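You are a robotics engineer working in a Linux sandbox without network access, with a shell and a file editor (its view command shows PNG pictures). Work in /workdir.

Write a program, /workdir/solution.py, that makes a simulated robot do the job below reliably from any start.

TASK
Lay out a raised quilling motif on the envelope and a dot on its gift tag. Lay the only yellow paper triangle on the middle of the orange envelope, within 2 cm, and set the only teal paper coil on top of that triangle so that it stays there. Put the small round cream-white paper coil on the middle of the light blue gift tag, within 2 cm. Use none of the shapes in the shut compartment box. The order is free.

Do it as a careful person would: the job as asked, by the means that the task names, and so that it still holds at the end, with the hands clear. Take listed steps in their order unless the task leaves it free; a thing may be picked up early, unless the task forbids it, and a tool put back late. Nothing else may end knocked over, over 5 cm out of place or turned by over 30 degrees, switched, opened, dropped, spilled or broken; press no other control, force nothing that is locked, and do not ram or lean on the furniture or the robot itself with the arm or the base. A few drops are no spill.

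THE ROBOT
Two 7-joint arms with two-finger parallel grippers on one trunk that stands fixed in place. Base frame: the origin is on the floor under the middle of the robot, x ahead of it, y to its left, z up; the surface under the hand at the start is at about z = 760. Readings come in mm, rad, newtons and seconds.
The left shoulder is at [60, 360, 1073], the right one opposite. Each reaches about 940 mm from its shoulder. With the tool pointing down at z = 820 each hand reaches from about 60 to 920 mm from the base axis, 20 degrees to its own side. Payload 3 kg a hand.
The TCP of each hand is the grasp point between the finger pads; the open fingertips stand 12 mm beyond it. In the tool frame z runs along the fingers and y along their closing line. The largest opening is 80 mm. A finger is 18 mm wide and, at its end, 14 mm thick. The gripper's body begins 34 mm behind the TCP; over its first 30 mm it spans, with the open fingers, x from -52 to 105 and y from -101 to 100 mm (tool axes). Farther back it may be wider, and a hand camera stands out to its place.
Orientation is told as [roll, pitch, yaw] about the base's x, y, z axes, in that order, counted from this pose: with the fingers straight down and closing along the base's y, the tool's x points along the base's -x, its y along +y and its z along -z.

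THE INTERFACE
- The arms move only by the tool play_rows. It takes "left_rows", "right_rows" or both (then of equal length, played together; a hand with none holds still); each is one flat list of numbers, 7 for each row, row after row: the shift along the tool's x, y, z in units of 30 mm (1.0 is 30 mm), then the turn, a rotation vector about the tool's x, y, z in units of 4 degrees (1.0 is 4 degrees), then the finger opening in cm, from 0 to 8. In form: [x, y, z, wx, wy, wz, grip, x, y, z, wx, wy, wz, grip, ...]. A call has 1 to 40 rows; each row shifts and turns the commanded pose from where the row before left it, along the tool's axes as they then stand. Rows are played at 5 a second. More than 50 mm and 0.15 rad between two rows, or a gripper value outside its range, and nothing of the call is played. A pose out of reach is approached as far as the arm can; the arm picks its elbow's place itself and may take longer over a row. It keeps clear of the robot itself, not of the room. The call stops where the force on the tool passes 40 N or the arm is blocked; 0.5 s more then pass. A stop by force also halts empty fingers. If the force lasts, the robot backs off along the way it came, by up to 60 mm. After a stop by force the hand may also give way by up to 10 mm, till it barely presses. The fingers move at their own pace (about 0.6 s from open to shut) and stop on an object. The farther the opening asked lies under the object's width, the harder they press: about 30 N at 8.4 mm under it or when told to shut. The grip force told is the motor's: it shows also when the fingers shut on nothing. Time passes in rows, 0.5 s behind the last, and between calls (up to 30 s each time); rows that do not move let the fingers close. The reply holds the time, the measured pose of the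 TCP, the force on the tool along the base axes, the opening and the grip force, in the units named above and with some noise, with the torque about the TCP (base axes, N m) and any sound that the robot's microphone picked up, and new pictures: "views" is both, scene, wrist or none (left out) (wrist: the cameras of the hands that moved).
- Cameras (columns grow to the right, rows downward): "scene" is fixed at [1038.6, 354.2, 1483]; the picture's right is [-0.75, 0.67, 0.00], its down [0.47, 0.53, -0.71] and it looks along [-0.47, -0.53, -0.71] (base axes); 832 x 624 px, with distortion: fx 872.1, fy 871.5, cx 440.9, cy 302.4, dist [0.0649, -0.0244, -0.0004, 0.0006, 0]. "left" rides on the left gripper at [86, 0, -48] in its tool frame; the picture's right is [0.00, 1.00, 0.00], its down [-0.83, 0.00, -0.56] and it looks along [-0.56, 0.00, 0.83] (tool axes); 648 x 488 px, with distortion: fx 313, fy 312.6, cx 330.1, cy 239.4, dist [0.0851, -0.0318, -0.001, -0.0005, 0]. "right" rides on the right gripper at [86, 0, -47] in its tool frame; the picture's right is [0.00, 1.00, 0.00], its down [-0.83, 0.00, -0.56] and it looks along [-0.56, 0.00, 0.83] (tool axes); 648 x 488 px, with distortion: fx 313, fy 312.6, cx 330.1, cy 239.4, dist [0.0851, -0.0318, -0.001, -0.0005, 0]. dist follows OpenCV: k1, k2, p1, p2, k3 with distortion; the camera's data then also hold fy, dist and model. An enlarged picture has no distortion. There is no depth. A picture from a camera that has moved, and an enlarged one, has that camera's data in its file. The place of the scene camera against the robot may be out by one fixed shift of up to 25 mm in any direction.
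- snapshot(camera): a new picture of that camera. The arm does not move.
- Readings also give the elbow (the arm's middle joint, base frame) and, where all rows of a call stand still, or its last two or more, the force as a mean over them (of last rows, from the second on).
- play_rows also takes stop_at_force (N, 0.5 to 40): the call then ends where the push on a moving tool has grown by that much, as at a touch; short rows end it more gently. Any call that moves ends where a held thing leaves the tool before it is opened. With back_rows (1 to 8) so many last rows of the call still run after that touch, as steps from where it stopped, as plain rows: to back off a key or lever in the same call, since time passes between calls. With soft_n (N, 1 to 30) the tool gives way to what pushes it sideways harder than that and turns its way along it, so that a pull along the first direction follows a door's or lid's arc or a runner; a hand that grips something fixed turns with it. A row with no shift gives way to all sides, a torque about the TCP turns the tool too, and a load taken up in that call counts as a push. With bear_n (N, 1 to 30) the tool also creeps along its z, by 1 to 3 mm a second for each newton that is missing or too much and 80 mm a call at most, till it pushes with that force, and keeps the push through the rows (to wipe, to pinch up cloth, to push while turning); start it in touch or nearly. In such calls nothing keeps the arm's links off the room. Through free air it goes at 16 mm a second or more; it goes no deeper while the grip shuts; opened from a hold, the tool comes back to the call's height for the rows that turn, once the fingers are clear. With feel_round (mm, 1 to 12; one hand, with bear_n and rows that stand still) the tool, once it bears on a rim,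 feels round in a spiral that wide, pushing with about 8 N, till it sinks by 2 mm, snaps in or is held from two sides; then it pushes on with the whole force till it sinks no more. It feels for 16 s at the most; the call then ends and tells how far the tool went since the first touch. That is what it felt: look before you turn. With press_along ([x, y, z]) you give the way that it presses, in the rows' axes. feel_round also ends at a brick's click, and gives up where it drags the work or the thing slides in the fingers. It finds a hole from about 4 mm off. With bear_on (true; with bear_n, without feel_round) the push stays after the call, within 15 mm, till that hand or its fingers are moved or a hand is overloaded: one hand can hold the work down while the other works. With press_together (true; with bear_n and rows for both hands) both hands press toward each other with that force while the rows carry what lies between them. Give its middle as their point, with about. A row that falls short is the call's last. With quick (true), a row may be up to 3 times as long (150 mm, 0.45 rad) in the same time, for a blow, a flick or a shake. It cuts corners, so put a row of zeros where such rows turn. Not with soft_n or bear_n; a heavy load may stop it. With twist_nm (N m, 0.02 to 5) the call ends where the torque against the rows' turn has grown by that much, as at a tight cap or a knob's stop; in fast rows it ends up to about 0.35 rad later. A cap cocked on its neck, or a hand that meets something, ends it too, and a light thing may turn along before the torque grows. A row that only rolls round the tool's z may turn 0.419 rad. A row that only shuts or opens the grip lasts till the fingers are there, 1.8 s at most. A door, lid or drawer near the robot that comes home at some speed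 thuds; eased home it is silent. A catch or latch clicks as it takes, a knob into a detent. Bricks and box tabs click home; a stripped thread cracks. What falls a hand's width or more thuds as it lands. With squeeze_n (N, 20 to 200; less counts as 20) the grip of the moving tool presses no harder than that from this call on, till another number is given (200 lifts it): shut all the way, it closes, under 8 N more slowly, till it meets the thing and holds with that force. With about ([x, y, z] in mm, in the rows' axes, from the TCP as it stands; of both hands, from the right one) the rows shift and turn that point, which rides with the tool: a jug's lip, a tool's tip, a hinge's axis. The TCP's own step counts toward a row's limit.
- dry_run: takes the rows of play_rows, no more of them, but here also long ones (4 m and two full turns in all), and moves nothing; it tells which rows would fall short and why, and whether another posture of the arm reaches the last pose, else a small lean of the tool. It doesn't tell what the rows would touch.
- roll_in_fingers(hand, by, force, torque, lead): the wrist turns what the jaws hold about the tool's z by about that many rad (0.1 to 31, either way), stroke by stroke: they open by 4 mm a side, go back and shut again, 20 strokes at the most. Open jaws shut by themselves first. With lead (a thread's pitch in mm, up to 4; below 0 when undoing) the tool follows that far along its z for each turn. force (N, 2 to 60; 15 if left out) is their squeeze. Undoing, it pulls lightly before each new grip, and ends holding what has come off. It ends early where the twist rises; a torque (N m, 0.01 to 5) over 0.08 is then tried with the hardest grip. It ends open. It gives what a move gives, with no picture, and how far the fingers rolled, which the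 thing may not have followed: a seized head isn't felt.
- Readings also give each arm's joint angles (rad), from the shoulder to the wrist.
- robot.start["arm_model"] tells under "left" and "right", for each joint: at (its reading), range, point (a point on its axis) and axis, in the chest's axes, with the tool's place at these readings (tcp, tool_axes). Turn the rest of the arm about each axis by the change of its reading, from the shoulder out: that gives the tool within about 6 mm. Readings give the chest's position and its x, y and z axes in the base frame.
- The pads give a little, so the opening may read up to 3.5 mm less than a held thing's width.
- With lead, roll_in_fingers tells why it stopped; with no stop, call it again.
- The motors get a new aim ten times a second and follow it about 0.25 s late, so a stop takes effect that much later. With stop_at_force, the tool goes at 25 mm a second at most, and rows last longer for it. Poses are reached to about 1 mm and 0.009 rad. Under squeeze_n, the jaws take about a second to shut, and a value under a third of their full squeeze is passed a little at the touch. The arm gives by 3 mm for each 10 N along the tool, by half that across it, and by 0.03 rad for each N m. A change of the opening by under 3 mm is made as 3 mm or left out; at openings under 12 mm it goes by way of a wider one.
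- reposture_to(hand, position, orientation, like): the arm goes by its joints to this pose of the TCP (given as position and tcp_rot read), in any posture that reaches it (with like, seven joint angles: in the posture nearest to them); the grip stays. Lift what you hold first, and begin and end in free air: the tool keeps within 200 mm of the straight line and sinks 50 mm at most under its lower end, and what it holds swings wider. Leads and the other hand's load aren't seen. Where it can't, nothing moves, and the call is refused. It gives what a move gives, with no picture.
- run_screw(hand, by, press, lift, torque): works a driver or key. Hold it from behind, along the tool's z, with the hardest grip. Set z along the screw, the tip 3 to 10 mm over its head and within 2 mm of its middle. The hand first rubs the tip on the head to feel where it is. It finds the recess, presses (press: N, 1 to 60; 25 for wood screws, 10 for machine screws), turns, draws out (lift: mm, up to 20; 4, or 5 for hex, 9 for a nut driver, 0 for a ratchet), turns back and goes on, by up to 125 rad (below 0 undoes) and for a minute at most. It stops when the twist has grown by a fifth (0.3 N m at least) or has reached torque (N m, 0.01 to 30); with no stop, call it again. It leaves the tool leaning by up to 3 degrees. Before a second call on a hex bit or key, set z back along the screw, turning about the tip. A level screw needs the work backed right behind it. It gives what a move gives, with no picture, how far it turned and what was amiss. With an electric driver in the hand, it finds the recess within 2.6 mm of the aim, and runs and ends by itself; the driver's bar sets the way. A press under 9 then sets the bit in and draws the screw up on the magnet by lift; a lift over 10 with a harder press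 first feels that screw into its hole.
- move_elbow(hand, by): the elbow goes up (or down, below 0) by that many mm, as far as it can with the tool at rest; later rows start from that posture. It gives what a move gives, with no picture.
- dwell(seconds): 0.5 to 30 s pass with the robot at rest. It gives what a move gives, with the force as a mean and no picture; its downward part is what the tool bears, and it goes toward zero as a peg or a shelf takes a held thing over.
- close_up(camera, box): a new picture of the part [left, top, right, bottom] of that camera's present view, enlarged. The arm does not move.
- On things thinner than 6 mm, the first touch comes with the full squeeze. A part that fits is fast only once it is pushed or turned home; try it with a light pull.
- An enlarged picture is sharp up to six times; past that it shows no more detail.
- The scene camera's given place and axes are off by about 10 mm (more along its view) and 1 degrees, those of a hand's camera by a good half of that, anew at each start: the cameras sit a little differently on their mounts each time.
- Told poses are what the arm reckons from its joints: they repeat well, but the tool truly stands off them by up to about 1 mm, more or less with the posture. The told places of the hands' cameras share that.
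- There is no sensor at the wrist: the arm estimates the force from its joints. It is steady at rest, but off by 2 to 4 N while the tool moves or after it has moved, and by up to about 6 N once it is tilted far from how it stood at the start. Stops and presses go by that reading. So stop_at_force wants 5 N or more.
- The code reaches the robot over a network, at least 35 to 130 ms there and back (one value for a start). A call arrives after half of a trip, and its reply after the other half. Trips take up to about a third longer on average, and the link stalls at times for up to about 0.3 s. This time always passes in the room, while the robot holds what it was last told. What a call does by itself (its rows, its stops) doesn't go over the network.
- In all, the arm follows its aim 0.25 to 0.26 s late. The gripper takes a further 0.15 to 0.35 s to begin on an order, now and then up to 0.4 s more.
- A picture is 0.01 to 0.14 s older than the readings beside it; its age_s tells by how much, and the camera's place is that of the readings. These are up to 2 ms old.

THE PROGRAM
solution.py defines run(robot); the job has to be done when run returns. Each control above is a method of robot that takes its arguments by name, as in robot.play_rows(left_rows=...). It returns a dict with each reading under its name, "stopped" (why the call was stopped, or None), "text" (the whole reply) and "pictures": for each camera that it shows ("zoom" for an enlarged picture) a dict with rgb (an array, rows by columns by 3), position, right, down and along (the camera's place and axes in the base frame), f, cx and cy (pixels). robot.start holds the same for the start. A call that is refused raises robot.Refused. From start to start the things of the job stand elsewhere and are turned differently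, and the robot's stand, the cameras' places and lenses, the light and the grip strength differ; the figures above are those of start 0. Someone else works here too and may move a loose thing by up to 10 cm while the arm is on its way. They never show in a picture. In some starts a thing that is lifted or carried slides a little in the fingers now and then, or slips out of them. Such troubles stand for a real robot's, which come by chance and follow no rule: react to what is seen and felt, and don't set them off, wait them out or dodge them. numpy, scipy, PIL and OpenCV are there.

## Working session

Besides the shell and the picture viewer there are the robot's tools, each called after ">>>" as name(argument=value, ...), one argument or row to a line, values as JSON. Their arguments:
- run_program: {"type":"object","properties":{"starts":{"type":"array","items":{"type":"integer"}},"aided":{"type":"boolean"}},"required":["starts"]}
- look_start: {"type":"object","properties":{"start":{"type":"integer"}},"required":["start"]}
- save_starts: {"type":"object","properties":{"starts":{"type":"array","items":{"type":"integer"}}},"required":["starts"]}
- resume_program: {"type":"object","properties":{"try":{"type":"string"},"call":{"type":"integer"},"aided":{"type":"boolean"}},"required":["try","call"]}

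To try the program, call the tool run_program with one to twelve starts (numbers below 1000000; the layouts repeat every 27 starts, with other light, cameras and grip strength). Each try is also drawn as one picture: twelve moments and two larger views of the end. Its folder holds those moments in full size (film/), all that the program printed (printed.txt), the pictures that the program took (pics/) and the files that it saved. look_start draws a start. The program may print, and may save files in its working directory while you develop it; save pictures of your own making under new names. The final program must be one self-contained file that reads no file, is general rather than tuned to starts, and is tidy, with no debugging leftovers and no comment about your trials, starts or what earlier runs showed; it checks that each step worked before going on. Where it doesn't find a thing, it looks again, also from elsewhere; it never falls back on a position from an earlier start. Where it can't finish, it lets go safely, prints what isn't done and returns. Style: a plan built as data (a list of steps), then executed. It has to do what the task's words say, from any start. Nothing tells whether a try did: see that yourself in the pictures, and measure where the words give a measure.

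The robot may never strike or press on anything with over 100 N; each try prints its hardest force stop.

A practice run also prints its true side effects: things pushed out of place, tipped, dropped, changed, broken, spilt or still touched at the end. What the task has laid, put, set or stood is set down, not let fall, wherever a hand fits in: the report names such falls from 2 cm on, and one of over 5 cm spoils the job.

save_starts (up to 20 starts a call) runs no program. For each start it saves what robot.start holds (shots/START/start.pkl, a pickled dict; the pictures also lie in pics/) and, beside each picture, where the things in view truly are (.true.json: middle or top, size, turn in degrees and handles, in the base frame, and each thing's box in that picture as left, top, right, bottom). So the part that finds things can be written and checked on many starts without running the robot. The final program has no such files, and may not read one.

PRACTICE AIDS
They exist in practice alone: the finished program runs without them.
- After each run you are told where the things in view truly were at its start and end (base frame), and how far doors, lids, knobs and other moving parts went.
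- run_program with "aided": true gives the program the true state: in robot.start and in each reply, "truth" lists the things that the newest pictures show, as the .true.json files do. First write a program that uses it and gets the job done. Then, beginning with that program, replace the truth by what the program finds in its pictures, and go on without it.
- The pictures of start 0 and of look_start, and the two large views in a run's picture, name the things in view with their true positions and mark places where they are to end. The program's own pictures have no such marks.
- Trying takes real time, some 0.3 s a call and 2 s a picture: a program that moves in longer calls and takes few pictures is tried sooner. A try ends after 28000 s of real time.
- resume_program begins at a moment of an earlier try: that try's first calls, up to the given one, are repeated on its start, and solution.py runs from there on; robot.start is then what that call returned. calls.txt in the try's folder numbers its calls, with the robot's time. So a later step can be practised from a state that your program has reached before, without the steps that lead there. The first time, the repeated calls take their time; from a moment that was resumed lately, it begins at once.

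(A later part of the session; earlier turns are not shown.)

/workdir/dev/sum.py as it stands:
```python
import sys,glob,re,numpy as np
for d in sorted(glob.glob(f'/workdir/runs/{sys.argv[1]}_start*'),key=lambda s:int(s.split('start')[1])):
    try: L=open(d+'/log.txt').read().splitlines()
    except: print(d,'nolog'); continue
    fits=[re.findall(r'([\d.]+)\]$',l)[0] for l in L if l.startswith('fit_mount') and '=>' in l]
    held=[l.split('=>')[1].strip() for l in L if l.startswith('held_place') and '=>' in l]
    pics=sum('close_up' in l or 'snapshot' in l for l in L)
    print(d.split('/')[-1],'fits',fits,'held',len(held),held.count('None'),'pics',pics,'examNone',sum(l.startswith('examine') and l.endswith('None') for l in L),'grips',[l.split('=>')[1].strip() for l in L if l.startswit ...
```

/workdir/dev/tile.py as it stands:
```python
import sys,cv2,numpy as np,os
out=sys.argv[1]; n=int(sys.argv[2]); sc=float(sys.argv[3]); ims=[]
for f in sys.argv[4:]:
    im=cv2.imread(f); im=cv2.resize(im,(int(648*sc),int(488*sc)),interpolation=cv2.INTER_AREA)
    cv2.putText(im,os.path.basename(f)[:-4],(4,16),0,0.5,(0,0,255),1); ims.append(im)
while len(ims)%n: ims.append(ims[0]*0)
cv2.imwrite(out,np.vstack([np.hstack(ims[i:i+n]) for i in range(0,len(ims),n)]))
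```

>>> run_program(
  starts=[111,114,116,117,118,119,121,122,123,124],
  aided=true,
)

```text
start 111: the program ran to its end; ended at 267 s after 148 calls; force stops 0; side effects: none; picture: runs/013_start111/film.png
truly, at the start (base frame, mm): quilled triangle middle [611.0, 122.0, 762.0], turned 139.0 degrees; gift envelope middle [750.0, 0.0, 760.0], turned -91.0 degrees; quilled coil middle [607.0, 249.0, 762.0], turned -128.0 degrees; quilled coil middle [542.0, -99.0, 762.0], turned -57.0 degrees; gift tag middle [708.0, -179.0, 760.0], turned -146.0 degrees; tweezer leg middle [714.0, 394.0, 765.0], turned to -0.0 degrees (shut 0.0, open 6.0); craft tweezers middle [720.0, 394.0, 765.0], turned -78.0 degrees; craft glue tip cap middle [720.0, -300.0, 767.0], turned -90.0 degrees; quilled triangle middle [824.0, 367.0, 766.0], turned -90.0 degrees; quilled triangle middle [721.0, 143.0, 762.0], turned -90.0 degrees; craft glue bottle middle [678.0, -65.0, 772.0], turned -20.0 degrees; quilled triangle middle [825.0, 394.0, 766.0], turned -90.0 degrees; quilled triangle middle [825.0, 431.0, 766.0], turned -90.0 degrees; quilled triangle middle [848.0, 365.0, 766.0], turned -90.0 degrees; quilled triangle middle [828.0, 458.0, 766.0], turned -90.0 degrees; quilled triangle middle [853.0, 434.0, 766.0], turned -90.0 degrees
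truly, at the end (base frame, mm): quilled triangle middle [750.0, 0.0, 764.0], turned 156.0 degrees; gift envelope middle [750.0, 0.0, 760.0], turned -91.0 degrees; quilled coil middle [752.0, 0.0, 769.0], turned -128.0 degrees; quilled coil middle [709.0, -180.0, 763.0], turned -57.0 degrees; gift tag middle [708.0, -179.0, 760.0], turned -146.0 degrees; tweezer leg middle [714.0, 394.0, 765.0], turned to -0.0 degrees (shut 0.0, open 6.0); craft tweezers middle [720.0, 394.0, 765.0], turned -78.0 degrees; green envelope end middle [696.0, -579.0, 760.0], turned to 0.1 degrees (shut 0.0, open 70.0); craft glue tip cap middle [720.0, -300.0, 767.0], turned -90.0 degrees; felt pen middle [726.0, 612.0, 765.0], turned -16.0 degrees; gift envelope middle [770.0, -575.0, 760.0], turned 3.0 degrees; gift tag middle [790.0, -400.0, 760.0], turned -82.0 degrees; pen cap middle [778.0, 597.0, 765.0], turned -16.0 degrees; quilled triangle middle [825.0, 431.0, 766.0], turned -90.0 degrees; quilled triangle middle [828.0, 458.0, 766.0], turned -90.0 degrees; quilled triangle middle [825.0, 394.0, 766.0], turned -90.0 degrees
truly, parts that move: tweezer leg turns from 0 (shut) to 6 (open) degrees: -0 at the start, -0 to -0 on the way, -0 at the end; compartment box lid turns from 0 (shut) to 115 (open) degrees: -0 at the start, -0 to -0 on the way, -0 at the end; green envelope end turns from 0 (shut) to 70 (open) degrees: 0.1 at the start, 0.1 to 0.1 on the way, 0.1 at the end; orange envelope end turns from 0 (shut) to 70 (open) degrees: 0.1 at the start, -0.6 to 0.1 on the way, -0.6 at the end; orange envelope flap turns from 0 (shut) to 178 (open) degrees: -0 at the start, -0 to -0 on the way, -0 at the end; orange envelope end turns from 0 (shut) to 70 (open) degrees: -0.6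 at the start, -1.1 to -0.6 on the way, -0.6 at the end; orange envelope end turns from 0 (shut) to 70 (open) degrees: 0.1 at the start, 0 to 0.1 on the way, 0.1 at the end
Setback: the yellow triangle slipped out of the fingers.
Done: the motif is on the envelope and the dot is on the tag.
calls 148

start 114: the program ran to its end; ended at 243 s after 140 calls; force stops 0; side effects: none; picture: runs/013_start114/film.png
truly, at the start (base frame, mm): quilled triangle middle [554.0, 99.0, 762.0], turned 148.0 degrees; gift envelope middle [700.0, -50.0, 760.0], turned -91.0 degrees; quilled coil middle [583.0, 192.0, 762.0], turned 88.0 degrees; quilled coil middle [468.0, -193.0, 762.0], turned -111.0 degrees; gift tag middle [624.0, -239.0, 760.0], turned 42.0 degrees; craft glue tip cap middle [670.0, -350.0, 767.0], turned -90.0 degrees; quilled triangle middle [671.0, 93.0, 762.0], turned -90.0 degrees; tweezer leg middle [664.0, 344.0, 765.0], turned to -0.0 degrees (shut 0.0, open 6.0); craft tweezers middle [670.0, 344.0, 765.0], turned -78.0 degrees; gift tag middle [740.0, -450.0, 760.0], turned -82.0 degrees; craft glue bottle middle [628.0, -115.0, 772.0], turned -20.0 degrees; orange envelope end middle [701.0, 24.0, 760.0], turned to 0.1 degrees (shut 0.0, open 70.0); orange envelope flap middle [699.0, -134.0, 760.0], turned to -0.0 degrees (shut 0.0, open 178.0); orange envelope end middle [699.0, -124.0, 761.0], turned to -0.6 degrees (shut 0.0, open 70.0); craft glue nozzle middle [643.0, -72.0, 772.0], turned -20.0 degrees; green envelope end middle [646.0, -629.0, 760.0], turned to 0.1 degrees (shut 0.0, open 70.0)
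truly, at the end (base frame, mm): quilled triangle middle [699.0, -51.0, 764.0], turned 159.0 degrees; gift envelope middle [700.0, -51.0, 760.0], turned -91.0 degrees; quilled coil middle [701.0, -52.0, 769.0], turned 88.0 degrees; quilled coil middle [624.0, -239.0, 763.0], turned -108.0 degrees; gift tag middle [624.0, -239.0, 760.0], turned 42.0 degrees; craft tweezers middle [670.0, 344.0, 765.0], turned -78.0 degrees; tweezer leg middle [664.0, 344.0, 765.0], turned to -0.0 degrees (shut 0.0, open 6.0); craft glue tip cap middle [670.0, -350.0, 767.0], turned -90.0 degrees; green envelope end middle [646.0, -629.0, 760.0], turned to 0.1 degrees (shut 0.0, open 70.0); gift tag middle [740.0, -450.0, 760.0], turned -82.0 degrees; gift envelope middle [720.0, -625.0, 760.0], turned 3.0 degrees; quilled triangle middle [802.0, 406.0, 766.0], turned -90.0 degrees; quilled triangle middle [803.0, 384.0, 766.0], turned -90.0 degrees; compartment box lid middle [818.0, 395.0, 783.0], turned to -0.0 degrees (shut 0.0, open 115.0); craft glue bottle middle [628.0, -115.0, 772.0], turned -20.0 degrees; compartment box middle [822.0, 395.0, 772.0], turned -90.0 degrees
truly, parts that move: tweezer leg turns from 0 (shut) to 6 (open) degrees: -0 at the start, -0 to -0 on the way, -0 at the end; orange envelope end turns from 0 (shut) to 70 (open) degrees: 0.1 at the start, 0.1 to 0.1 on the way, 0.1 at the end; orange envelope flap turns from 0 (shut) to 178 (open) degrees: -0 at the start, -0 to -0 on the way, -0 at the end; orange envelope end turns from 0 (shut) to 70 (open) degrees: -0.6 at the start, -0.6 to -0.6 on the way, -0.6 at the end; green envelope end turns from 0 (shut) to 70 (open) degrees: 0.1 at the start, 0.1 to 0.1 on the way, 0.1 at the end; orange envelope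 end turns from 0 (shut) to 70 (open) degrees: 0.1 at the start, -0.6 to 0.1 on the way, -0.6 at the end; orange envelope end turns from 0 (shut) to 70 (open) degrees: -1.1 at the start, -1.1 to -0.6 on the way, -0.6 at the end; orange envelope end turns from 0 (shut) to 70 (open) degrees: 0 at the start, 0 to 0.1 on the way, 0.1 at the end
Done: the motif is on the envelope and the dot is on the tag.
calls 140

start 116: the program ran to its end; ended at 228 s after 125 calls; force stops 0; side effects: none; picture: runs/013_start116/film.png
truly, at the start (base frame, mm): quilled triangle middle [591.0, 129.0, 762.0], turned -44.0 degrees; gift envelope middle [700.0, 0.0, 760.0], turned -91.0 degrees; quilled coil middle [561.0, 276.0, 762.0], turned 33.0 degrees; quilled coil middle [394.0, -180.0, 762.0], turned -64.0 degrees; gift tag middle [800.0, -210.0, 760.0], turned -153.0 degrees; quilled triangle middle [671.0, 143.0, 762.0], turned -90.0 degrees; tweezer leg middle [664.0, 394.0, 765.0], turned to -0.0 degrees (shut 0.0, open 6.0); craft tweezers middle [670.0, 394.0, 765.0], turned -78.0 degrees; craft glue bottle middle [628.0, -65.0, 772.0], turned -20.0 degrees; quilled triangle middle [774.0, 367.0, 766.0], turned -90.0 degrees; quilled triangle middle [775.0, 394.0, 766.0], turned -90.0 degrees; craft glue tip cap middle [670.0, -300.0, 767.0], turned -90.0 degrees; quilled triangle middle [798.0, 365.0, 766.0], turned -90.0 degrees; orange envelope end middle [701.0, 74.0, 760.0], turned to 0.1 degrees (shut 0.0, open 70.0); craft glue nozzle middle [643.0, -22.0, 772.0], turned -20.0 degrees; quilled triangle middle [775.0, 431.0, 766.0], turned -90.0 degrees
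truly, at the end (base frame, mm): quilled triangle middle [702.0, 0.0, 764.0], turned -24.0 degrees; gift envelope middle [700.0, 0.0, 760.0], turned -91.0 degrees; quilled coil middle [700.0, 2.0, 769.0], turned 31.0 degrees; quilled coil middle [800.0, -209.0, 763.0], turned -67.0 degrees; gift tag middle [800.0, -210.0, 760.0], turned -153.0 degrees; green envelope end middle [646.0, -579.0, 760.0], turned to 0.1 degrees (shut 0.0, open 70.0); craft glue tip cap middle [670.0, -300.0, 767.0], turned -90.0 degrees; gift tag middle [740.0, -400.0, 760.0], turned -82.0 degrees; gift envelope middle [720.0, -575.0, 760.0], turned 3.0 degrees; green envelope end middle [794.0, -571.0, 761.0], turned to -0.6 degrees (shut 0.0, open 70.0); compartment box middle [822.0, 445.0, 772.0], turned -90.0 degrees; quilled triangle middle [671.0, 143.0, 762.0], turned -90.0 degrees
truly, parts that move: tweezer leg turns from 0 (shut) to 6 (open) degrees: -0 at the start, -0 to -0 on the way, -0 at the end; orange envelope end turns from 0 (shut) to 70 (open) degrees: 0.1 at the start, -0.6 to 0.1 on the way, -0.6 at the end; green envelope end turns from 0 (shut) to 70 (open) degrees: 0.1 at the start, 0.1 to 0.1 on the way, 0.1 at the end; green envelope end turns from 0 (shut) to 70 (open) degrees: -0.6 at the start, -0.6 to -0.6 on the way, -0.6 at the end; green envelope end turns from 0 (shut) to 70 (open) degrees: 0.1 at the start, 0.1 to 0.1 on the way, 0.1 at the end; orange envelope flap turns from 0 (shut) to 178 (open) degrees: -0 at the start, -0 to -0 on the way, -0 at the end; orange envelope end turns from 0 (shut) to 70 (open) degrees: -0.6 at the start, -1.1 to -0.6 on the way, -0.6 at the end; orange envelope end turns from 0 (shut) to 70 (open) degrees: 0.1 at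 the start, 0 to 0.1 on the way, 0.1 at the end
Done: the motif is on the envelope and the dot is on the tag.
calls 125

start 117: the program ran to its end; ended at 234 s after 133 calls; force stops 0; side effects: none; picture: runs/013_start117/film.png
truly, at the start (base frame, mm): quilled triangle middle [458.0, 144.0, 762.0], turned 78.0 degrees; gift envelope middle [700.0, 50.0, 760.0], turned -91.0 degrees; quilled coil middle [552.0, 67.0, 762.0], turned 148.0 degrees; quilled coil middle [520.0, -50.0, 762.0], turned -90.0 degrees; gift tag middle [693.0, -140.0, 760.0], turned -164.0 degrees; quilled triangle middle [671.0, 193.0, 762.0], turned -90.0 degrees; tweezer leg middle [664.0, 444.0, 765.0], turned to -0.0 degrees (shut 0.0, open 6.0); craft tweezers middle [670.0, 444.0, 765.0], turned -78.0 degrees; craft glue tip cap middle [670.0, -250.0, 767.0], turned -90.0 degrees; orange envelope end middle [701.0, 124.0, 760.0], turned to 0.1 degrees (shut 0.0, open 70.0); quilled triangle middle [774.0, 417.0, 766.0], turned -90.0 degrees; quilled triangle middle [775.0, 444.0, 766.0], turned -90.0 degrees; quilled triangle middle [798.0, 415.0, 766.0], turned -90.0 degrees; quilled triangle middle [775.0, 481.0, 766.0], turned -90.0 degrees; craft glue nozzle middle [643.0, 28.0, 772.0], turned -20.0 degrees; quilled triangle middle [774.0, 95.0, 762.0], turned -90.0 degrees
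truly, at the end (base frame, mm): quilled triangle middle [699.0, 49.0, 764.0], turned 157.0 degrees; gift envelope middle [700.0, 50.0, 760.0], turned -91.0 degrees; quilled coil middle [701.0, 48.0, 769.0], turned 147.0 degrees; quilled coil middle [692.0, -141.0, 763.0], turned -90.0 degrees; gift tag middle [693.0, -140.0, 760.0], turned -164.0 degrees; tweezer leg middle [664.0, 444.0, 765.0], turned to -0.0 degrees (shut 0.0, open 6.0); green envelope end middle [646.0, -529.0, 760.0], turned to 0.1 degrees (shut 0.0, open 70.0); craft tweezers middle [670.0, 444.0, 765.0], turned -78.0 degrees; gift envelope middle [720.0, -525.0, 760.0], turned 3.0 degrees; craft glue tip cap middle [670.0, -250.0, 767.0], turned -90.0 degrees; gift tag middle [740.0, -350.0, 760.0], turned -82.0 degrees; quilled triangle middle [671.0, 193.0, 762.0], turned -90.0 degrees; green envelope end middle [794.0, -521.0, 761.0], turned to -0.6 degrees (shut 0.0, open 70.0); compartment box middle [822.0, 495.0, 772.0], turned -90.0 degrees
truly, parts that move: tweezer leg turns from 0 (shut) to 6 (open) degrees: -0 at the start, -0 to -0 on the way, -0 at the end; orange envelope end turns from 0 (shut) to 70 (open) degrees: 0.1 at the start, -0.6 to 0.1 on the way, -0.6 at the end; green envelope end turns from 0 (shut) to 70 (open) degrees: 0.1 at the start, 0.1 to 0.1 on the way, 0.1 at the end; green envelope end turns from 0 (shut) to 70 (open) degrees: 0.1 at the start, 0.1 to 0.1 on the way, 0.1 at the end; green envelope end turns from 0 (shut) to 70 (open) degrees: -0.6 at the start, -0.6 to -0.6 on the way, -0.6 at the end; orange envelope end turns from 0 (shut) to 70 (open) degrees: 0.1 at the start, 0 to 0.1 on the way, 0.1 at the end; orange envelope end turns from 0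 (shut) to 70 (open) degrees: -0.6 at the start, -1.1 to -0.6 on the way, -0.6 at the end; orange envelope flap turns from 0 (shut) to 178 (open) degrees: -0 at the start, -0 to -0 on the way, -0 at the end
Done: the motif is on the envelope and the dot is on the tag.
calls 133

start 118: the program ran to its end; ended at 223 s after 126 calls; force stops 0; side effects: none; picture: runs/013_start118/film.png
truly, at the start (base frame, mm): quilled triangle middle [420.0, 168.0, 762.0], turned -41.0 degrees; gift envelope middle [700.0, 50.0, 760.0], turned -91.0 degrees; quilled coil middle [542.0, 49.0, 762.0], turned 170.0 degrees; quilled coil middle [480.0, -75.0, 762.0], turned 96.0 degrees; gift tag middle [688.0, -179.0, 760.0], turned -82.0 degrees; quilled triangle middle [671.0, 193.0, 762.0], turned -90.0 degrees; craft glue tip cap middle [670.0, -250.0, 767.0], turned -90.0 degrees; orange envelope end middle [701.0, 124.0, 760.0], turned to 0.1 degrees (shut 0.0, open 70.0); craft glue nozzle middle [643.0, 28.0, 772.0], turned -20.0 degrees; gift tag middle [740.0, -350.0, 760.0], turned -82.0 degrees; craft glue bottle middle [628.0, -15.0, 772.0], turned -20.0 degrees; tweezer leg middle [664.0, 444.0, 765.0], turned to -0.0 degrees (shut 0.0, open 6.0); craft tweezers middle [670.0, 444.0, 765.0], turned -78.0 degrees; quilled triangle middle [753.0, 66.0, 762.0], turned -90.0 degrees; quilled triangle middle [774.0, 95.0, 762.0], turned -90.0 degrees; green envelope end middle [646.0, -529.0, 760.0], turned to 0.1 degrees (shut 0.0, open 70.0)
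truly, at the end (base frame, mm): quilled triangle middle [701.0, 48.0, 764.0], turned -23.0 degrees; gift envelope middle [700.0, 50.0, 760.0], turned -91.0 degrees; quilled coil middle [700.0, 49.0, 769.0], turned 170.0 degrees; quilled coil middle [688.0, -179.0, 763.0], turned 95.0 degrees; gift tag middle [688.0, -179.0, 760.0], turned -82.0 degrees; tweezer leg middle [664.0, 444.0, 765.0], turned to -0.0 degrees (shut 0.0, open 6.0); green envelope end middle [646.0, -529.0, 760.0], turned to 0.1 degrees (shut 0.0, open 70.0); craft tweezers middle [670.0, 444.0, 765.0], turned -78.0 degrees; gift envelope middle [720.0, -525.0, 760.0], turned 3.0 degrees; craft glue tip cap middle [670.0, -250.0, 767.0], turned -90.0 degrees; gift tag middle [740.0, -350.0, 760.0], turned -82.0 degrees; quilled triangle middle [775.0, 444.0, 766.0], turned -90.0 degrees; quilled triangle middle [775.0, 481.0, 766.0], turned -90.0 degrees; quilled triangle middle [774.0, 417.0, 766.0], turned -90.0 degrees; quilled triangle middle [778.0, 508.0, 766.0], turned -90.0 degrees; quilled triangle middle [671.0, 193.0, 762.0], turned -90.0 degrees
truly, parts that move: orange envelope end turns from 0 (shut) to 70 (open) degrees: 0.1 at the start, -0.6 to 0.1 on the way, -0.6 at the end; tweezer leg turns from 0 (shut) to 6 (open) degrees: -0 at the start, -0 to -0 on the way, -0 at the end; green envelope end turns from 0 (shut) to 70 (open) degrees: 0.1 at the start, 0.1 to 0.1 on the way, 0.1 at the end; green envelope end turns from 0 (shut) to 70 (open) degrees: 0.1 at the start, 0.1 to 0.1 on the way, 0.1 at the end; green envelope end turns from 0 (shut) to 70 (open) degrees: -0.6 at the start, -0.6 to -0.6 on the way, -0.6 at the end; orange envelope end turns from 0 (shut)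 to 70 (open) degrees: 0.1 at the start, 0 to 0.1 on the way, 0.1 at the end; orange envelope end turns from 0 (shut) to 70 (open) degrees: -0.6 at the start, -1.1 to -0.6 on the way, -0.6 at the end; orange envelope flap turns from 0 (shut) to 178 (open) degrees: -0 at the start, -0 to -0 on the way, -0 at the end
Done: the motif is on the envelope and the dot is on the tag.
calls 126

start 119: the program ran to its end; ended at 253 s after 142 calls; force stops 0; side effects: none; picture: runs/013_start119/film.png
truly, at the start (base frame, mm): quilled triangle middle [619.0, 194.0, 762.0], turned 41.0 degrees; gift envelope middle [700.0, 50.0, 760.0], turned -91.0 degrees; quilled coil middle [562.0, 57.0, 762.0], turned 123.0 degrees; quilled coil middle [520.0, -50.0, 762.0], turned -90.0 degrees; gift tag middle [754.0, -252.0, 760.0], turned -35.0 degrees; quilled triangle middle [671.0, 193.0, 762.0], turned -90.0 degrees; craft glue tip cap middle [670.0, -250.0, 767.0], turned -90.0 degrees; craft glue bottle middle [628.0, -15.0, 772.0], turned -20.0 degrees; orange envelope end middle [701.0, 124.0, 760.0], turned to 0.1 degrees (shut 0.0, open 70.0); craft glue nozzle middle [643.0, 28.0, 772.0], turned -20.0 degrees; orange envelope flap middle [699.0, -34.0, 760.0], turned to -0.0 degrees (shut 0.0, open 178.0); orange envelope end middle [699.0, -24.0, 761.0], turned to -0.6 degrees (shut 0.0, open 70.0); quilled triangle middle [774.0, 95.0, 762.0], turned -90.0 degrees; quilled triangle middle [753.0, 66.0, 762.0], turned -90.0 degrees; tweezer leg middle [664.0, 444.0, 765.0], turned to -0.0 degrees (shut 0.0, open 6.0); craft tweezers middle [670.0, 444.0, 765.0], turned -78.0 degrees
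truly, at the end (base frame, mm): quilled triangle middle [700.0, 49.0, 764.0], turned -22.0 degrees; gift envelope middle [700.0, 50.0, 760.0], turned -91.0 degrees; quilled coil middle [698.0, 49.0, 769.0], turned 157.0 degrees; quilled coil middle [753.0, -253.0, 763.0], turned -90.0 degrees; gift tag middle [754.0, -252.0, 760.0], turned -35.0 degrees; tweezer leg middle [664.0, 444.0, 765.0], turned to -0.0 degrees (shut 0.0, open 6.0); green envelope end middle [646.0, -529.0, 760.0], turned to 0.1 degrees (shut 0.0, open 70.0); craft tweezers middle [670.0, 444.0, 765.0], turned -78.0 degrees; gift envelope middle [720.0, -525.0, 760.0], turned 3.0 degrees; craft glue tip cap middle [670.0, -250.0, 767.0], turned -90.0 degrees; felt pen middle [676.0, 662.0, 765.0], turned -16.0 degrees; gift tag middle [740.0, -350.0, 760.0], turned -82.0 degrees; quilled triangle middle [775.0, 444.0, 766.0], turned -90.0 degrees; quilled triangle middle [778.0, 508.0, 766.0], turned -90.0 degrees; quilled triangle middle [671.0, 193.0, 762.0], turned -90.0 degrees; pen cap middle [728.0, 647.0, 765.0], turned -16.0 degrees
truly, parts that move: orange envelope end turns from 0 (shut) to 70 (open) degrees: 0.1 at the start, 0 to 0.1 on the way, 0.1 at the end; orange envelope flap turns from 0 (shut) to 178 (open) degrees: -0 at the start, -0 to -0 on the way, -0 at the end; orange envelope end turns from 0 (shut) to 70 (open) degrees: -0.6 at the start, -1.1 to -0.6 on the way, -0.6 at the end; tweezer leg turns from 0 (shut) to 6 (open) degrees: -0 at the start, -0 to -0 on the way, -0 at the end; green envelope end turns from 0 (shut) to 70 (open) degrees: 0.1 at the start, -0.6 to 0.1 on the way, 0.1 at the end; orange envelope end turns from 0 (shut) to 70 (open) degrees: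 0.1 at the start, -0.6 to 0.1 on the way, -0.6 at the end; green envelope end turns from 0 (shut) to 70 (open) degrees: 0.1 at the start, 0.1 to 0.1 on the way, 0.1 at the end; green envelope end turns from 0 (shut) to 70 (open) degrees: -0.6 at the start, -0.6 to -0.6 on the way, -0.6 at the end
Setback: the teal coil slipped out of the fingers.
Done: the motif is on the envelope and the dot is on the tag.
calls 142

start 121: the program ran to its end; ended at 278 s after 151 calls; force stops 0; side effects: none; picture: runs/013_start121/film.png
truly, at the start (base frame, mm): quilled triangle middle [633.0, 102.0, 762.0], turned 156.0 degrees; gift envelope middle [750.0, -50.0, 760.0], turned -91.0 degrees; quilled coil middle [663.0, 195.0, 762.0], turned 41.0 degrees; quilled coil middle [542.0, -159.0, 762.0], turned -7.0 degrees; gift tag middle [643.0, -319.0, 760.0], turned -2.0 degrees; quilled triangle middle [721.0, 93.0, 762.0], turned -90.0 degrees; craft glue bottle middle [678.0, -115.0, 772.0], turned -20.0 degrees; orange envelope end middle [751.0, 24.0, 760.0], turned to 0.1 degrees (shut 0.0, open 70.0); tweezer leg middle [714.0, 344.0, 765.0], turned to -0.0 degrees (shut 0.0, open 6.0); craft glue nozzle middle [693.0, -72.0, 772.0], turned -20.0 degrees; craft tweezers middle [720.0, 344.0, 765.0], turned -78.0 degrees; craft glue tip cap middle [720.0, -350.0, 767.0], turned -90.0 degrees; orange envelope end middle [749.0, -124.0, 761.0], turned to -0.6 degrees (shut 0.0, open 70.0); quilled triangle middle [823.0, -4.0, 762.0], turned -90.0 degrees; quilled triangle middle [803.0, -34.0, 762.0], turned -90.0 degrees; quilled triangle middle [844.0, -22.0, 762.0], turned -90.0 degrees
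truly, at the end (base frame, mm): quilled triangle middle [745.0, -47.0, 764.0], turned 158.0 degrees; gift envelope middle [751.0, -50.0, 760.0], turned -91.0 degrees; quilled coil middle [747.0, -47.0, 769.0], turned 43.0 degrees; quilled coil middle [643.0, -321.0, 763.0], turned 0.0 degrees; gift tag middle [643.0, -319.0, 760.0], turned -2.0 degrees; craft tweezers middle [720.0, 344.0, 765.0], turned -78.0 degrees; tweezer leg middle [714.0, 344.0, 765.0], turned to -0.0 degrees (shut 0.0, open 6.0); craft glue tip cap middle [720.0, -350.0, 767.0], turned -90.0 degrees; green envelope end middle [696.0, -629.0, 760.0], turned to 0.1 degrees (shut 0.0, open 70.0); gift tag middle [790.0, -450.0, 760.0], turned -82.0 degrees; gift envelope middle [770.0, -625.0, 760.0], turned 3.0 degrees
truly, parts that move: orange envelope end turns from 0 (shut) to 70 (open) degrees: 0.1 at the start, 0 to 0.1 on the way, 0.1 at the end; tweezer leg turns from 0 (shut) to 6 (open) degrees: -0 at the start, -0 to -0 on the way, -0 at the end; orange envelope end turns from 0 (shut) to 70 (open) degrees: -0.6 at the start, -0.6 to -0.6 on the way, -0.6 at the end; green envelope end turns from 0 (shut) to 70 (open) degrees: 0.1 at the start, 0.1 to 0.1 on the way, 0.1 at the end; orange envelope end turns from 0 (shut) to 70 (open) degrees: 0.1 at the start, -0.6 to 0.1 on the way, -0.6 at the end; orange envelope flap turns from 0 (shut) to 178 (open) degrees: -0 at the start, -0 to -0 on the way, -0 at the end; orange envelope end turns from 0 (shut) to 70 (open) degrees: -1.1 at the start, -1.1 to -0.6 on the way, -0.6 at the end; compartment box lid turns from 0 (shut) to 115 (open) degrees: -0 at the start, -0 to -0 on the way, -0 at the end
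Setback: the teal coil is no longer where it was.
Done: the motif is on the envelope and the dot is on the tag.
calls 151

start 122: the program ran to its end; ended at 361 s after 205 calls; force stops 0; side effects: none; picture: runs/013_start122/film.png
truly, at the start (base frame, mm): quilled triangle middle [533.0, 102.0, 762.0], turned -79.0 degrees; gift envelope middle [750.0, -50.0, 760.0], turned -91.0 degrees; quilled coil middle [590.0, 6.0, 762.0], turned -41.0 degrees; quilled coil middle [510.0, -189.0, 762.0], turned -6.0 degrees; gift tag middle [763.0, -228.0, 760.0], turned -46.0 degrees; quilled triangle middle [721.0, 93.0, 762.0], turned -90.0 degrees; tweezer leg middle [714.0, 344.0, 765.0], turned to -0.0 degrees (shut 0.0, open 6.0); orange envelope end middle [751.0, 24.0, 760.0], turned to 0.1 degrees (shut 0.0, open 70.0); craft tweezers middle [720.0, 344.0, 765.0], turned -78.0 degrees; craft glue nozzle middle [693.0, -72.0, 772.0], turned -20.0 degrees; craft glue tip cap middle [720.0, -350.0, 767.0], turned -90.0 degrees; craft glue bottle middle [678.0, -115.0, 772.0], turned -20.0 degrees; quilled triangle middle [823.0, -5.0, 762.0], turned -90.0 degrees; quilled triangle middle [825.0, 344.0, 766.0], turned -90.0 degrees; quilled triangle middle [803.0, -34.0, 762.0], turned -90.0 degrees; quilled triangle middle [848.0, 315.0, 766.0], turned -90.0 degrees
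truly, at the end (base frame, mm): quilled triangle middle [746.0, -48.0, 764.0], turned -24.0 degrees; gift envelope middle [750.0, -50.0, 760.0], turned -91.0 degrees; quilled coil middle [743.0, -48.0, 769.0], turned -44.0 degrees; quilled coil middle [763.0, -229.0, 763.0], turned -4.0 degrees; gift tag middle [764.0, -228.0, 760.0], turned -46.0 degrees; craft tweezers middle [720.0, 344.0, 765.0], turned -78.0 degrees; tweezer leg middle [714.0, 344.0, 765.0], turned to -0.0 degrees (shut 0.0, open 6.0); craft glue tip cap middle [720.0, -350.0, 767.0], turned -90.0 degrees; felt pen middle [726.0, 562.0, 765.0], turned -16.0 degrees; green envelope end middle [696.0, -629.0, 760.0], turned to 0.1 degrees (shut 0.0, open 70.0); gift tag middle [790.0, -450.0, 760.0], turned -82.0 degrees; pen cap middle [778.0, 547.0, 765.0], turned -16.0 degrees; gift envelope middle [770.0, -625.0, 760.0], turned 3.0 degrees; quilled triangle middle [824.0, 471.0, 766.0], turned -90.0 degrees; quilled triangle middle [828.0, 408.0, 766.0], turned -90.0 degrees
truly, parts that move: tweezer leg turns from 0 (shut) to 6 (open) degrees: -0 at the start, -0 to -0 on the way, -0 at the end; orange envelope end turns from 0 (shut) to 70 (open) degrees: 0.1 at the start, -0.6 to 0.1 on the way, -0.6 at the end; green envelope end turns from 0 (shut) to 70 (open) degrees: 0.1 at the start, 0.1 to 0.1 on the way, 0.1 at the end; orange envelope flap turns from 0 (shut) to 178 (open) degrees: -0 at the start, -0 to -0 on the way, -0 at the end; orange envelope end turns from 0 (shut) to 70 (open) degrees: -0.6 at the start, -1.1 to -0.6 on the way, -0.6 at the end; orange envelope end turns from 0 (shut) to 70 (open) degrees: 0.1 at the start, 0 to 0.1 on the way, 0.1 at the end; orange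 envelope end turns from 0 (shut) to 70 (open) degrees: -1.1 at the start, -1.1 to -0.6 on the way, -0.6 at the end
Checked: the teal coil lies 2 mm from the middle of the yellow triangle.
Done: the motif is on the envelope and the dot is on the tag.
calls 205

start 123: the program ran to its end; ended at 219 s after 123 calls; force stops 0; side effects: none; picture: runs/013_start123/film.png
truly, at the start (base frame, mm): quilled triangle middle [613.0, 194.0, 762.0], turned -94.0 degrees; gift envelope middle [700.0, 50.0, 760.0], turned -91.0 degrees; quilled coil middle [596.0, 312.0, 762.0], turned -34.0 degrees; quilled coil middle [381.0, -163.0, 762.0], turned 29.0 degrees; gift tag middle [749.0, -110.0, 760.0], turned 38.0 degrees; craft glue tip cap middle [670.0, -250.0, 767.0], turned -90.0 degrees; craft glue bottle middle [628.0, -15.0, 772.0], turned -20.0 degrees; orange envelope flap middle [699.0, -34.0, 760.0], turned to -0.0 degrees (shut 0.0, open 178.0); orange envelope end middle [699.0, -24.0, 761.0], turned to -0.6 degrees (shut 0.0, open 70.0); craft glue nozzle middle [643.0, 28.0, 772.0], turned -20.0 degrees; quilled triangle middle [800.0, 0.0, 763.0], turned -90.0 degrees; quilled triangle middle [793.0, 26.0, 762.0], turned -90.0 degrees; quilled triangle middle [753.0, 66.0, 762.0], turned -90.0 degrees; gift tag middle [740.0, -350.0, 760.0], turned -82.0 degrees; quilled triangle middle [803.0, 55.0, 762.0], turned -90.0 degrees; quilled triangle middle [671.0, 193.0, 762.0], turned -90.0 degrees
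truly, at the end (base frame, mm): quilled triangle middle [702.0, 49.0, 764.0], turned -24.0 degrees; gift envelope middle [700.0, 50.0, 760.0], turned -91.0 degrees; quilled coil middle [699.0, 50.0, 769.0], turned -34.0 degrees; quilled coil middle [749.0, -112.0, 763.0], turned 27.0 degrees; gift tag middle [749.0, -110.0, 760.0], turned 38.0 degrees; green envelope end middle [646.0, -529.0, 760.0], turned to 0.1 degrees (shut 0.0, open 70.0); gift envelope middle [720.0, -525.0, 760.0], turned 3.0 degrees; craft glue tip cap middle [670.0, -250.0, 767.0], turned -90.0 degrees; gift tag middle [740.0, -350.0, 760.0], turned -82.0 degrees; quilled triangle middle [671.0, 193.0, 762.0], turned -90.0 degrees; green envelope end middle [794.0, -521.0, 761.0], turned to -0.6 degrees (shut 0.0, open 70.0)
truly, parts that move: orange envelope flap turns from 0 (shut) to 178 (open) degrees: -0 at the start, -0 to -0 on the way, -0 at the end; orange envelope end turns from 0 (shut) to 70 (open) degrees: -0.6 at the start, -0.6 to 0.1 on the way, -0.6 at the end; green envelope end turns from 0 (shut) to 70 (open) degrees: 0.1 at the start, 0.1 to 0.1 on the way, 0.1 at the end; tweezer leg turns from 0 (shut) to 6 (open) degrees: -0 at the start, -0 to -0 on the way, -0 at the end; green envelope end turns from 0 (shut) to 70 (open) degrees: -0.6 at the start, -0.6 to -0.6 on the way, -0.6 at the end; orange envelope end turns from 0 (shut) to 70 (open) degrees: 0.1 at the start, 0 to 0.1 on the way, 0.1 at the end; green envelope end turns from 0 (shut) to 70 (open) degrees: 0.1 at the start, 0.1 to 0.1 on the way, 0.1 at the end; orange envelope end turns from 0 (shut) to 70 (open) degrees: -0.6 at the start, -1.1 to -0.6 on the way, -0.6 at the end
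Done: the motif is on the envelope and the dot is on the tag.
calls 123

start 124: the program ran to its end; ended at 237 s after 129 calls; force stops 0; side effects: none; picture: runs/013_start124/film.png
truly, at the start (base frame, mm): quilled triangle middle [498.0, 148.0, 762.0], turned -94.0 degrees; gift envelope middle [700.0, 0.0, 760.0], turned -91.0 degrees; quilled coil middle [569.0, 123.0, 762.0], turned 110.0 degrees; quilled coil middle [429.0, -175.0, 762.0], turned -93.0 degrees; gift tag middle [739.0, -207.0, 760.0], turned 55.0 degrees; quilled triangle middle [671.0, 143.0, 762.0], turned -90.0 degrees; craft glue tip cap middle [670.0, -300.0, 767.0], turned -90.0 degrees; tweezer leg middle [664.0, 394.0, 765.0], turned to -0.0 degrees (shut 0.0, open 6.0); craft glue bottle middle [628.0, -65.0, 772.0], turned -20.0 degrees; craft tweezers middle [670.0, 394.0, 765.0], turned -78.0 degrees; orange envelope end middle [701.0, 74.0, 760.0], turned to 0.1 degrees (shut 0.0, open 70.0); quilled triangle middle [773.0, 367.0, 766.0], turned -90.0 degrees; craft glue nozzle middle [643.0, -22.0, 772.0], turned -20.0 degrees; orange envelope flap middle [699.0, -84.0, 760.0], turned to -0.0 degrees (shut 0.0, open 178.0); orange envelope end middle [699.0, -74.0, 761.0], turned to -0.6 degrees (shut 0.0, open 70.0); quilled triangle middle [775.0, 394.0, 766.0], turned -90.0 degrees
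truly, at the end (base frame, mm): quilled triangle middle [704.0, -2.0, 764.0], turned -24.0 degrees; gift envelope middle [700.0, 0.0, 760.0], turned -91.0 degrees; quilled coil middle [702.0, -1.0, 769.0], turned 110.0 degrees; quilled coil middle [739.0, -208.0, 763.0], turned -91.0 degrees; gift tag middle [739.0, -207.0, 760.0], turned 55.0 degrees; green envelope end middle [646.0, -579.0, 760.0], turned to 0.1 degrees (shut 0.0, open 70.0); craft glue tip cap middle [670.0, -300.0, 767.0], turned -90.0 degrees; gift tag middle [740.0, -400.0, 760.0], turned -82.0 degrees; gift envelope middle [720.0, -575.0, 760.0], turned 3.0 degrees; compartment box lid middle [818.0, 445.0, 783.0], turned to -0.0 degrees (shut 0.0, open 115.0); green envelope end middle [794.0, -571.0, 761.0], turned to -0.6 degrees (shut 0.0, open 70.0); compartment box middle [822.0, 445.0, 772.0], turned -90.0 degrees; quilled triangle middle [671.0, 143.0, 762.0], turned -90.0 degrees
truly, parts that move: tweezer leg turns from 0 (shut) to 6 (open) degrees: -0 at the start, -0 to -0 on the way, -0 at the end; orange envelope end turns from 0 (shut) to 70 (open) degrees: 0.1 at the start, 0 to 0.1 on the way, 0.1 at the end; orange envelope flap turns from 0 (shut) to 178 (open) degrees: -0 at the start, -0 to -0 on the way, -0 at the end; orange envelope end turns from 0 (shut) to 70 (open) degrees: -0.6 at the start, -1.1 to -0.6 on the way, -0.6 at the end; orange envelope end turns from 0 (shut) to 70 (open) degrees: 0.1 at the start, -0.6 to 0.1 on the way, -0.6 at the end; green envelope end turns from 0 (shut) to 70 (open) degrees: 0.1 at the start, 0.1 to 0.1 on the way, 0.1 at the end; green envelope end turns from 0 (shut) to 70 (open) degrees: 0.1 at the start, 0.1 to 0.1 on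 the way, 0.1 at the end; green envelope end turns from 0 (shut) to 70 (open) degrees: -0.6 at the start, -0.6 to -0.6 on the way, -0.6 at the end
Done: the motif is on the envelope and the dot is on the tag.
calls 129
```

```bash
cd /workdir && python3 dev/sum.py 013; grep -v '^    #' runs/013_start122/log.txt | tail -75 | cut -c1-220
```

```text
013_start111 fits ['0.19', '0.29'] held 2 0 pics 49 examNone 1 grips ['[0.00 0]', '[-0.30 0]', '[-0.15 0]', '[0.00 0]']
013_start114 fits ['0.08', '0.19'] held 2 0 pics 47 examNone 1 grips ['[0.00 0]', '[-0.20 0]', '[0.00 0]']
013_start116 fits ['0.19', '0.21'] held 2 0 pics 43 examNone 0 grips ['[0.00 0]', '[-0.35 0]', '[0.00 0]']
013_start117 fits ['0.12', '0.28'] held 2 0 pics 47 examNone 1 grips ['[0.00 0]', '[-0.55 0]', '[0.00 0]']
013_start118 fits ['0.14', '0.20'] held 2 0 pics 43 examNone 0 grips ['[0.00 0]', '[-0.30 0]', '[0.00 0]']
013_start119 fits ['0.19', '0.13'] held 2 0 pics 47 examNone 0 grips ['[0.00 0]', '[1.10 0]', '[0.00 0]', '[-0.70 0]']
013_start121 fits ['0.10', '0.22'] held 2 0 pics 50 examNone 2 grips ['[0.00 0]', '[0.00 0]', '[0.00 0]', '[0.00 0]']
013_start122 fits ['0.07', '0.19'] held 5 0 pics 75 examNone 4 grips ['[0.00 0]', '[-0.95 0]', '[0.00 0]', '[0.05 0]']
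013_start123 fits ['0.08', '0.19'] held 2 0 pics 43 examNone 0 grips ['[0.00 0]', '[-1.20 0]', '[0.00 0]']
013_start124 fits ['0.12', '0.15'] held 2 0 pics 43 examNone 0 grips ['[0.00 0]', '[-1.20 0]', '[0.00 0]']
examine [view teal coil [590.3   5.1] 24 0.27] => S([590.2   4.9],760.0)
      * teal [590.0, 5.0, 763.0] -> [590.0, 5.0, 796.0] yaw -41.0 tilt 0
pick [ right teal coil S([590.3   5.1],760.0) []] => None
      * teal [590.0, 5.0, 796.0] -> [743.0, -70.0, 796.0] yaw -41.0 tilt 0
examine [view yellow triangle [744.2 -48. ] 28] => S([744.1 -48. ],761.0)
      * teal [743.0, -70.0, 796.0] -> [744.0, -70.0, 774.0] yaw -41.0 tilt 0
held_place [ right 771.20] => [744.7 -70.4]
      * teal [744.0, -70.0, 774.0] -> [743.0, -47.0, 774.0] yaw -41.0 tilt 0
      * teal [743.0, -47.0, 774.0] -> [743.0, -47.0, 768.0] yaw -41.0 tilt 0
held_place [ right 766.00] => [742.6 -47.8]
      * teal [743.0, -47.0, 768.0] -> [743.0, -47.0, 774.0] yaw -41.0 tilt 0
      * teal [744.0, -47.0, 773.0] -> [744.0, -47.0, 768.0] yaw -42.0 tilt 0
held_place [ right 766.00] => [744.1 -47.8]
carry_out [ teal coil []] => None
examine [view teal coil [745.1 -48.2] 30] => S([746.5 -48.2],761.0)
locate [ teal coil [744.2 -48. ]] => [right S([746.5 -48.2],761.0)]
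examine [view yellow triangle [744.2 -48. ] 30] => None
rough_places [view yellow triangle] => []
rough_places [view yellow triangle] => []
rough_places [view yellow triangle] => [[0.49 [743.1 -50.1]]]
examine [view yellow triangle [743.1 -50.1] 30] => None
rough_places [view yellow triangle] => [[1.04 [741.1 -48.5]]]
rough_places [view yellow triangle] => []
rough_places [view yellow triangle] => [[0.52 [742.3 -47.4]]]
rough_places [view yellow triangle] => [[0.88 [742.5 -46.9]]]
rough_places [view yellow triangle] => []
rough_places [view yellow triangle] => [[0.54 [745.  -49.9]]]
examine [view yellow triangle [745.  -49.9] 30] => S([744.4 -47.7],761.0)
locate [ yellow triangle [746.5 -48.2]] => [right S([744.4 -47.7],761.0)]
fault [ teal coil] => the teal coil lies 2 mm from the middle of the yellow triangle
examine [view teal coil [746.5 -48.2] 30] => S([746.7 -48.3],761.0)
locate [ teal coil [744.4 -47.7]] => [right S([746.7 -48.3],761.0)]
examine [view yellow triangle [744.4 -47.7] 30] => None
rough_places [view yellow triangle] => [[0.84 [741.9 -47.7]]]
examine [view yellow triangle [741.9 -47.7] 30] => None
rough_places [view yellow triangle] => []
rough_places [view yellow triangle] => [[0.50 [743.3 -50.2]]]
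rough_places [view yellow triangle] => [[0.90 [741.6 -48.4]]]
rough_places [view yellow triangle] => []
rough_places [view yellow triangle] => [[0.37 [742.7 -47.7]]]
rough_places [view yellow triangle] => [[0.84 [742.9 -47.1]]]
rough_places [view yellow triangle] => []
rough_places [view yellow triangle] => [[0.74 [744.6 -50. ]]]
examine [view yellow triangle [744.6 -50. ] 30] => S([744.3 -47.7],761.0)
locate [ yellow triangle [746.7 -48.3]] => [right S([744.3 -47.7],761.0)]
choose_grip [view teal coil S([746.7 -48.3],761.0) []] => [0.05 0]
examine [view teal coil [746.7 -48.3] 24 0.27] => S([744.6 -48.5],766.0)
      * teal [744.0, -48.0, 769.0] -> [744.0, -48.0, 796.0] yaw -41.0 tilt 0
pick [ right teal coil S([746.7 -48.3],761.0) []] => None
      * teal [744.0, -48.0, 796.0] -> [744.0, -70.0, 796.0] yaw -44.0 tilt 0
examine [view yellow triangle [744.3 -47.7] 28] => S([744.3 -48. ],761.0)
      * teal [744.0, -70.0, 796.0] -> [744.0, -70.0, 774.0] yaw -44.0 tilt 0
held_place [ right 771.50] => [745.2 -69.8]
      * teal [744.0, -70.0, 774.0] -> [743.0, -48.0, 773.0] yaw -44.0 tilt 0
      * teal [743.0, -48.0, 773.0] -> [743.0, -48.0, 768.0] yaw -44.0 tilt 0
held_place [ right 766.00] => [743.4 -48.6]
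carry_out [ teal coil []] => None
examine [view teal coil [743.4 -48.1] 30] => S([743.1 -48.8],766.0)
locate [ teal coil [744.3 -47.7]] => [right S([743.1 -48.8],766.0)]
examine [view yellow triangle [744.3 -47.7] 30] => S([744.7 -47.9],761.0)
locate [ yellow triangle [743.1 -48.8]] => [right S([744.7 -47.9],761.0)]
fault [ teal coil] => None
examine [view cream coil [ 763.1 -229.8] 30] => S([ 763.3 -229.6],760.0)
locate [ cream coil [ 763.4 -229.5]] => [right S([ 763.3 -229.6],760.0)]
locate [ light blue tag [ 763.3 -229.6]] => [right S([ 763.4 -229.6],760.0)]
fault [ cream coil] => None
examine [view yellow triangle [744.7 -47.9] 30] => S([744.6 -47.6],761.0)
locate [ yellow triangle [749.5 -52. ]] => [right S([744.6 -47.6],761.0)]
locate [ orange envelope [744.6 -47.6]] => [right S([750.  -51.7],760.0)]
fault [ yellow triangle] => None
examine [view teal coil [743.1 -48.8] 30] => S([743.1 -48.8],766.0)
locate [ teal coil [744.6 -47.6]] => [right S([743.1 -48.8],766.0)]
examine [view yellow triangle [744.6 -47.6] 30] => S([744.7 -47.6],761.0)
locate [ yellow triangle [743.1 -48.8]] => [right S([744.7 -47.6],761.0)]
fault [ teal coil] => None
```

```bash
cd /workdir && grep -n -B1 'examine \[view \(yellow\|teal\)' runs/013_start122/log.txt | grep -v '^--' | cut -c1-150 | tail -42; ls runs/013_start122/pics/*.png | tail -50 | xargs -n1 basename | tr '\n' ' '
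```

```text
129-    #67 close_up left
130:examine [view yellow triangle [533.2 104. ] 24 0.27] => S([533.3 104.1],760.0)
154-    #84 close_up right
155:examine [view yellow triangle [744.3 -45.2] 30] => S([744.3 -48.2],761.0)
163-    #88 close_up right
164:examine [view teal coil [587.6  -2.3] 30] => S([590.3   5.1],760.0)
167-    #90 close_up right
168:examine [view yellow triangle [744.3 -48.2] 30] => S([744.2 -48. ],761.0)
175-    #95 close_up right
176:examine [view teal coil [590.3   5.1] 24 0.27] => S([590.2   4.9],760.0)
186-    #102 close_up right
187:examine [view yellow triangle [744.2 -48. ] 28] => S([744.1 -48. ],761.0)
209-    #115 close_up right
210:examine [view teal coil [745.1 -48.2] 30] => S([746.5 -48.2],761.0)
213-    #117 close_up right
214:examine [view yellow triangle [744.2 -48. ] 30] => None
225-    #125 close_up right
226:examine [view yellow triangle [743.1 -50.1] 30] => None
249-    #142 close_up right
250:examine [view yellow triangle [745.  -49.9] 30] => S([744.4 -47.7],761.0)
254-    #144 close_up right
255:examine [view teal coil [746.5 -48.2] 30] => S([746.7 -48.3],761.0)
258-    #146 close_up right
259:examine [view yellow triangle [744.4 -47.7] 30] => None
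264-    #150 close_up right
265:examine [view yellow triangle [741.9 -47.7] 30] => None
293-    #170 close_up right
294:examine [view yellow triangle [744.6 -50. ] 30] => S([744.3 -47.7],761.0)
301-    #175 close_up right
302:examine [view teal coil [746.7 -48.3] 24 0.27] => S([744.6 -48.5],766.0)
311-    #181 close_up right
312:examine [view yellow triangle [744.3 -47.7] 28] => S([744.3 -48. ],761.0)
327-    #190 close_up right
328:examine [view teal coil [743.4 -48.1] 30] => S([743.1 -48.8],766.0)
331-    #192 close_up right
332:examine [view yellow triangle [744.3 -47.7] 30] => S([744.7 -47.9],761.0)
344-    #198 close_up right
345:examine [view yellow triangle [744.7 -47.9] 30] => S([744.6 -47.6],761.0)
352-    #202 close_up right
353:examine [view teal coil [743.1 -48.8] 30] => S([743.1 -48.8],766.0)
356-    #204 close_up right
357:examine [view yellow triangle [744.6 -47.6] 30] => S([744.7 -47.6],761.0)
086_zoom.png 107_zoom.png 110_right.png 112_zoom.png 114_zoom.png 116_right.png 120_zoom.png 128_zoom.png 131_zoom.png 134_zoom.png 139_zoom.png 143_zoom.png 145_zoom.png 147_right.png 150_right.png 152_right.png 154_zoom.png 156_right.png 160_left.png 162_left.png 164_left.png 169_right.png 171_right.png 173_zoom.png 176_zoom.png 178_zoom.png 180_right.png 182_zoom.png 184_right.png 186_right.png 189_right.png 192_left.png 194_left.png 196_left.png 200_right.png 202_right.png 204_zoom.png 206_right.png 209_zoom.png 216_zoom.png 218_zoom.png 221_zoom.png 226_zoom.png 228_zoom.png 230_zoom.png 232_right.png 234_zoom.png 236_right.png 239_zoom.png 241_zoom.png 
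```

```bash
cd /workdir && P=runs/013_start122/pics; python3 dev/tile.py /tmp/a.png 3 0.7 $P/143_zoom.png $P/145_zoom.png $P/154_zoom.png $P/173_zoom.png $P/209_zoom.png $P/228_zoom.png
```

```text
(no output)
```

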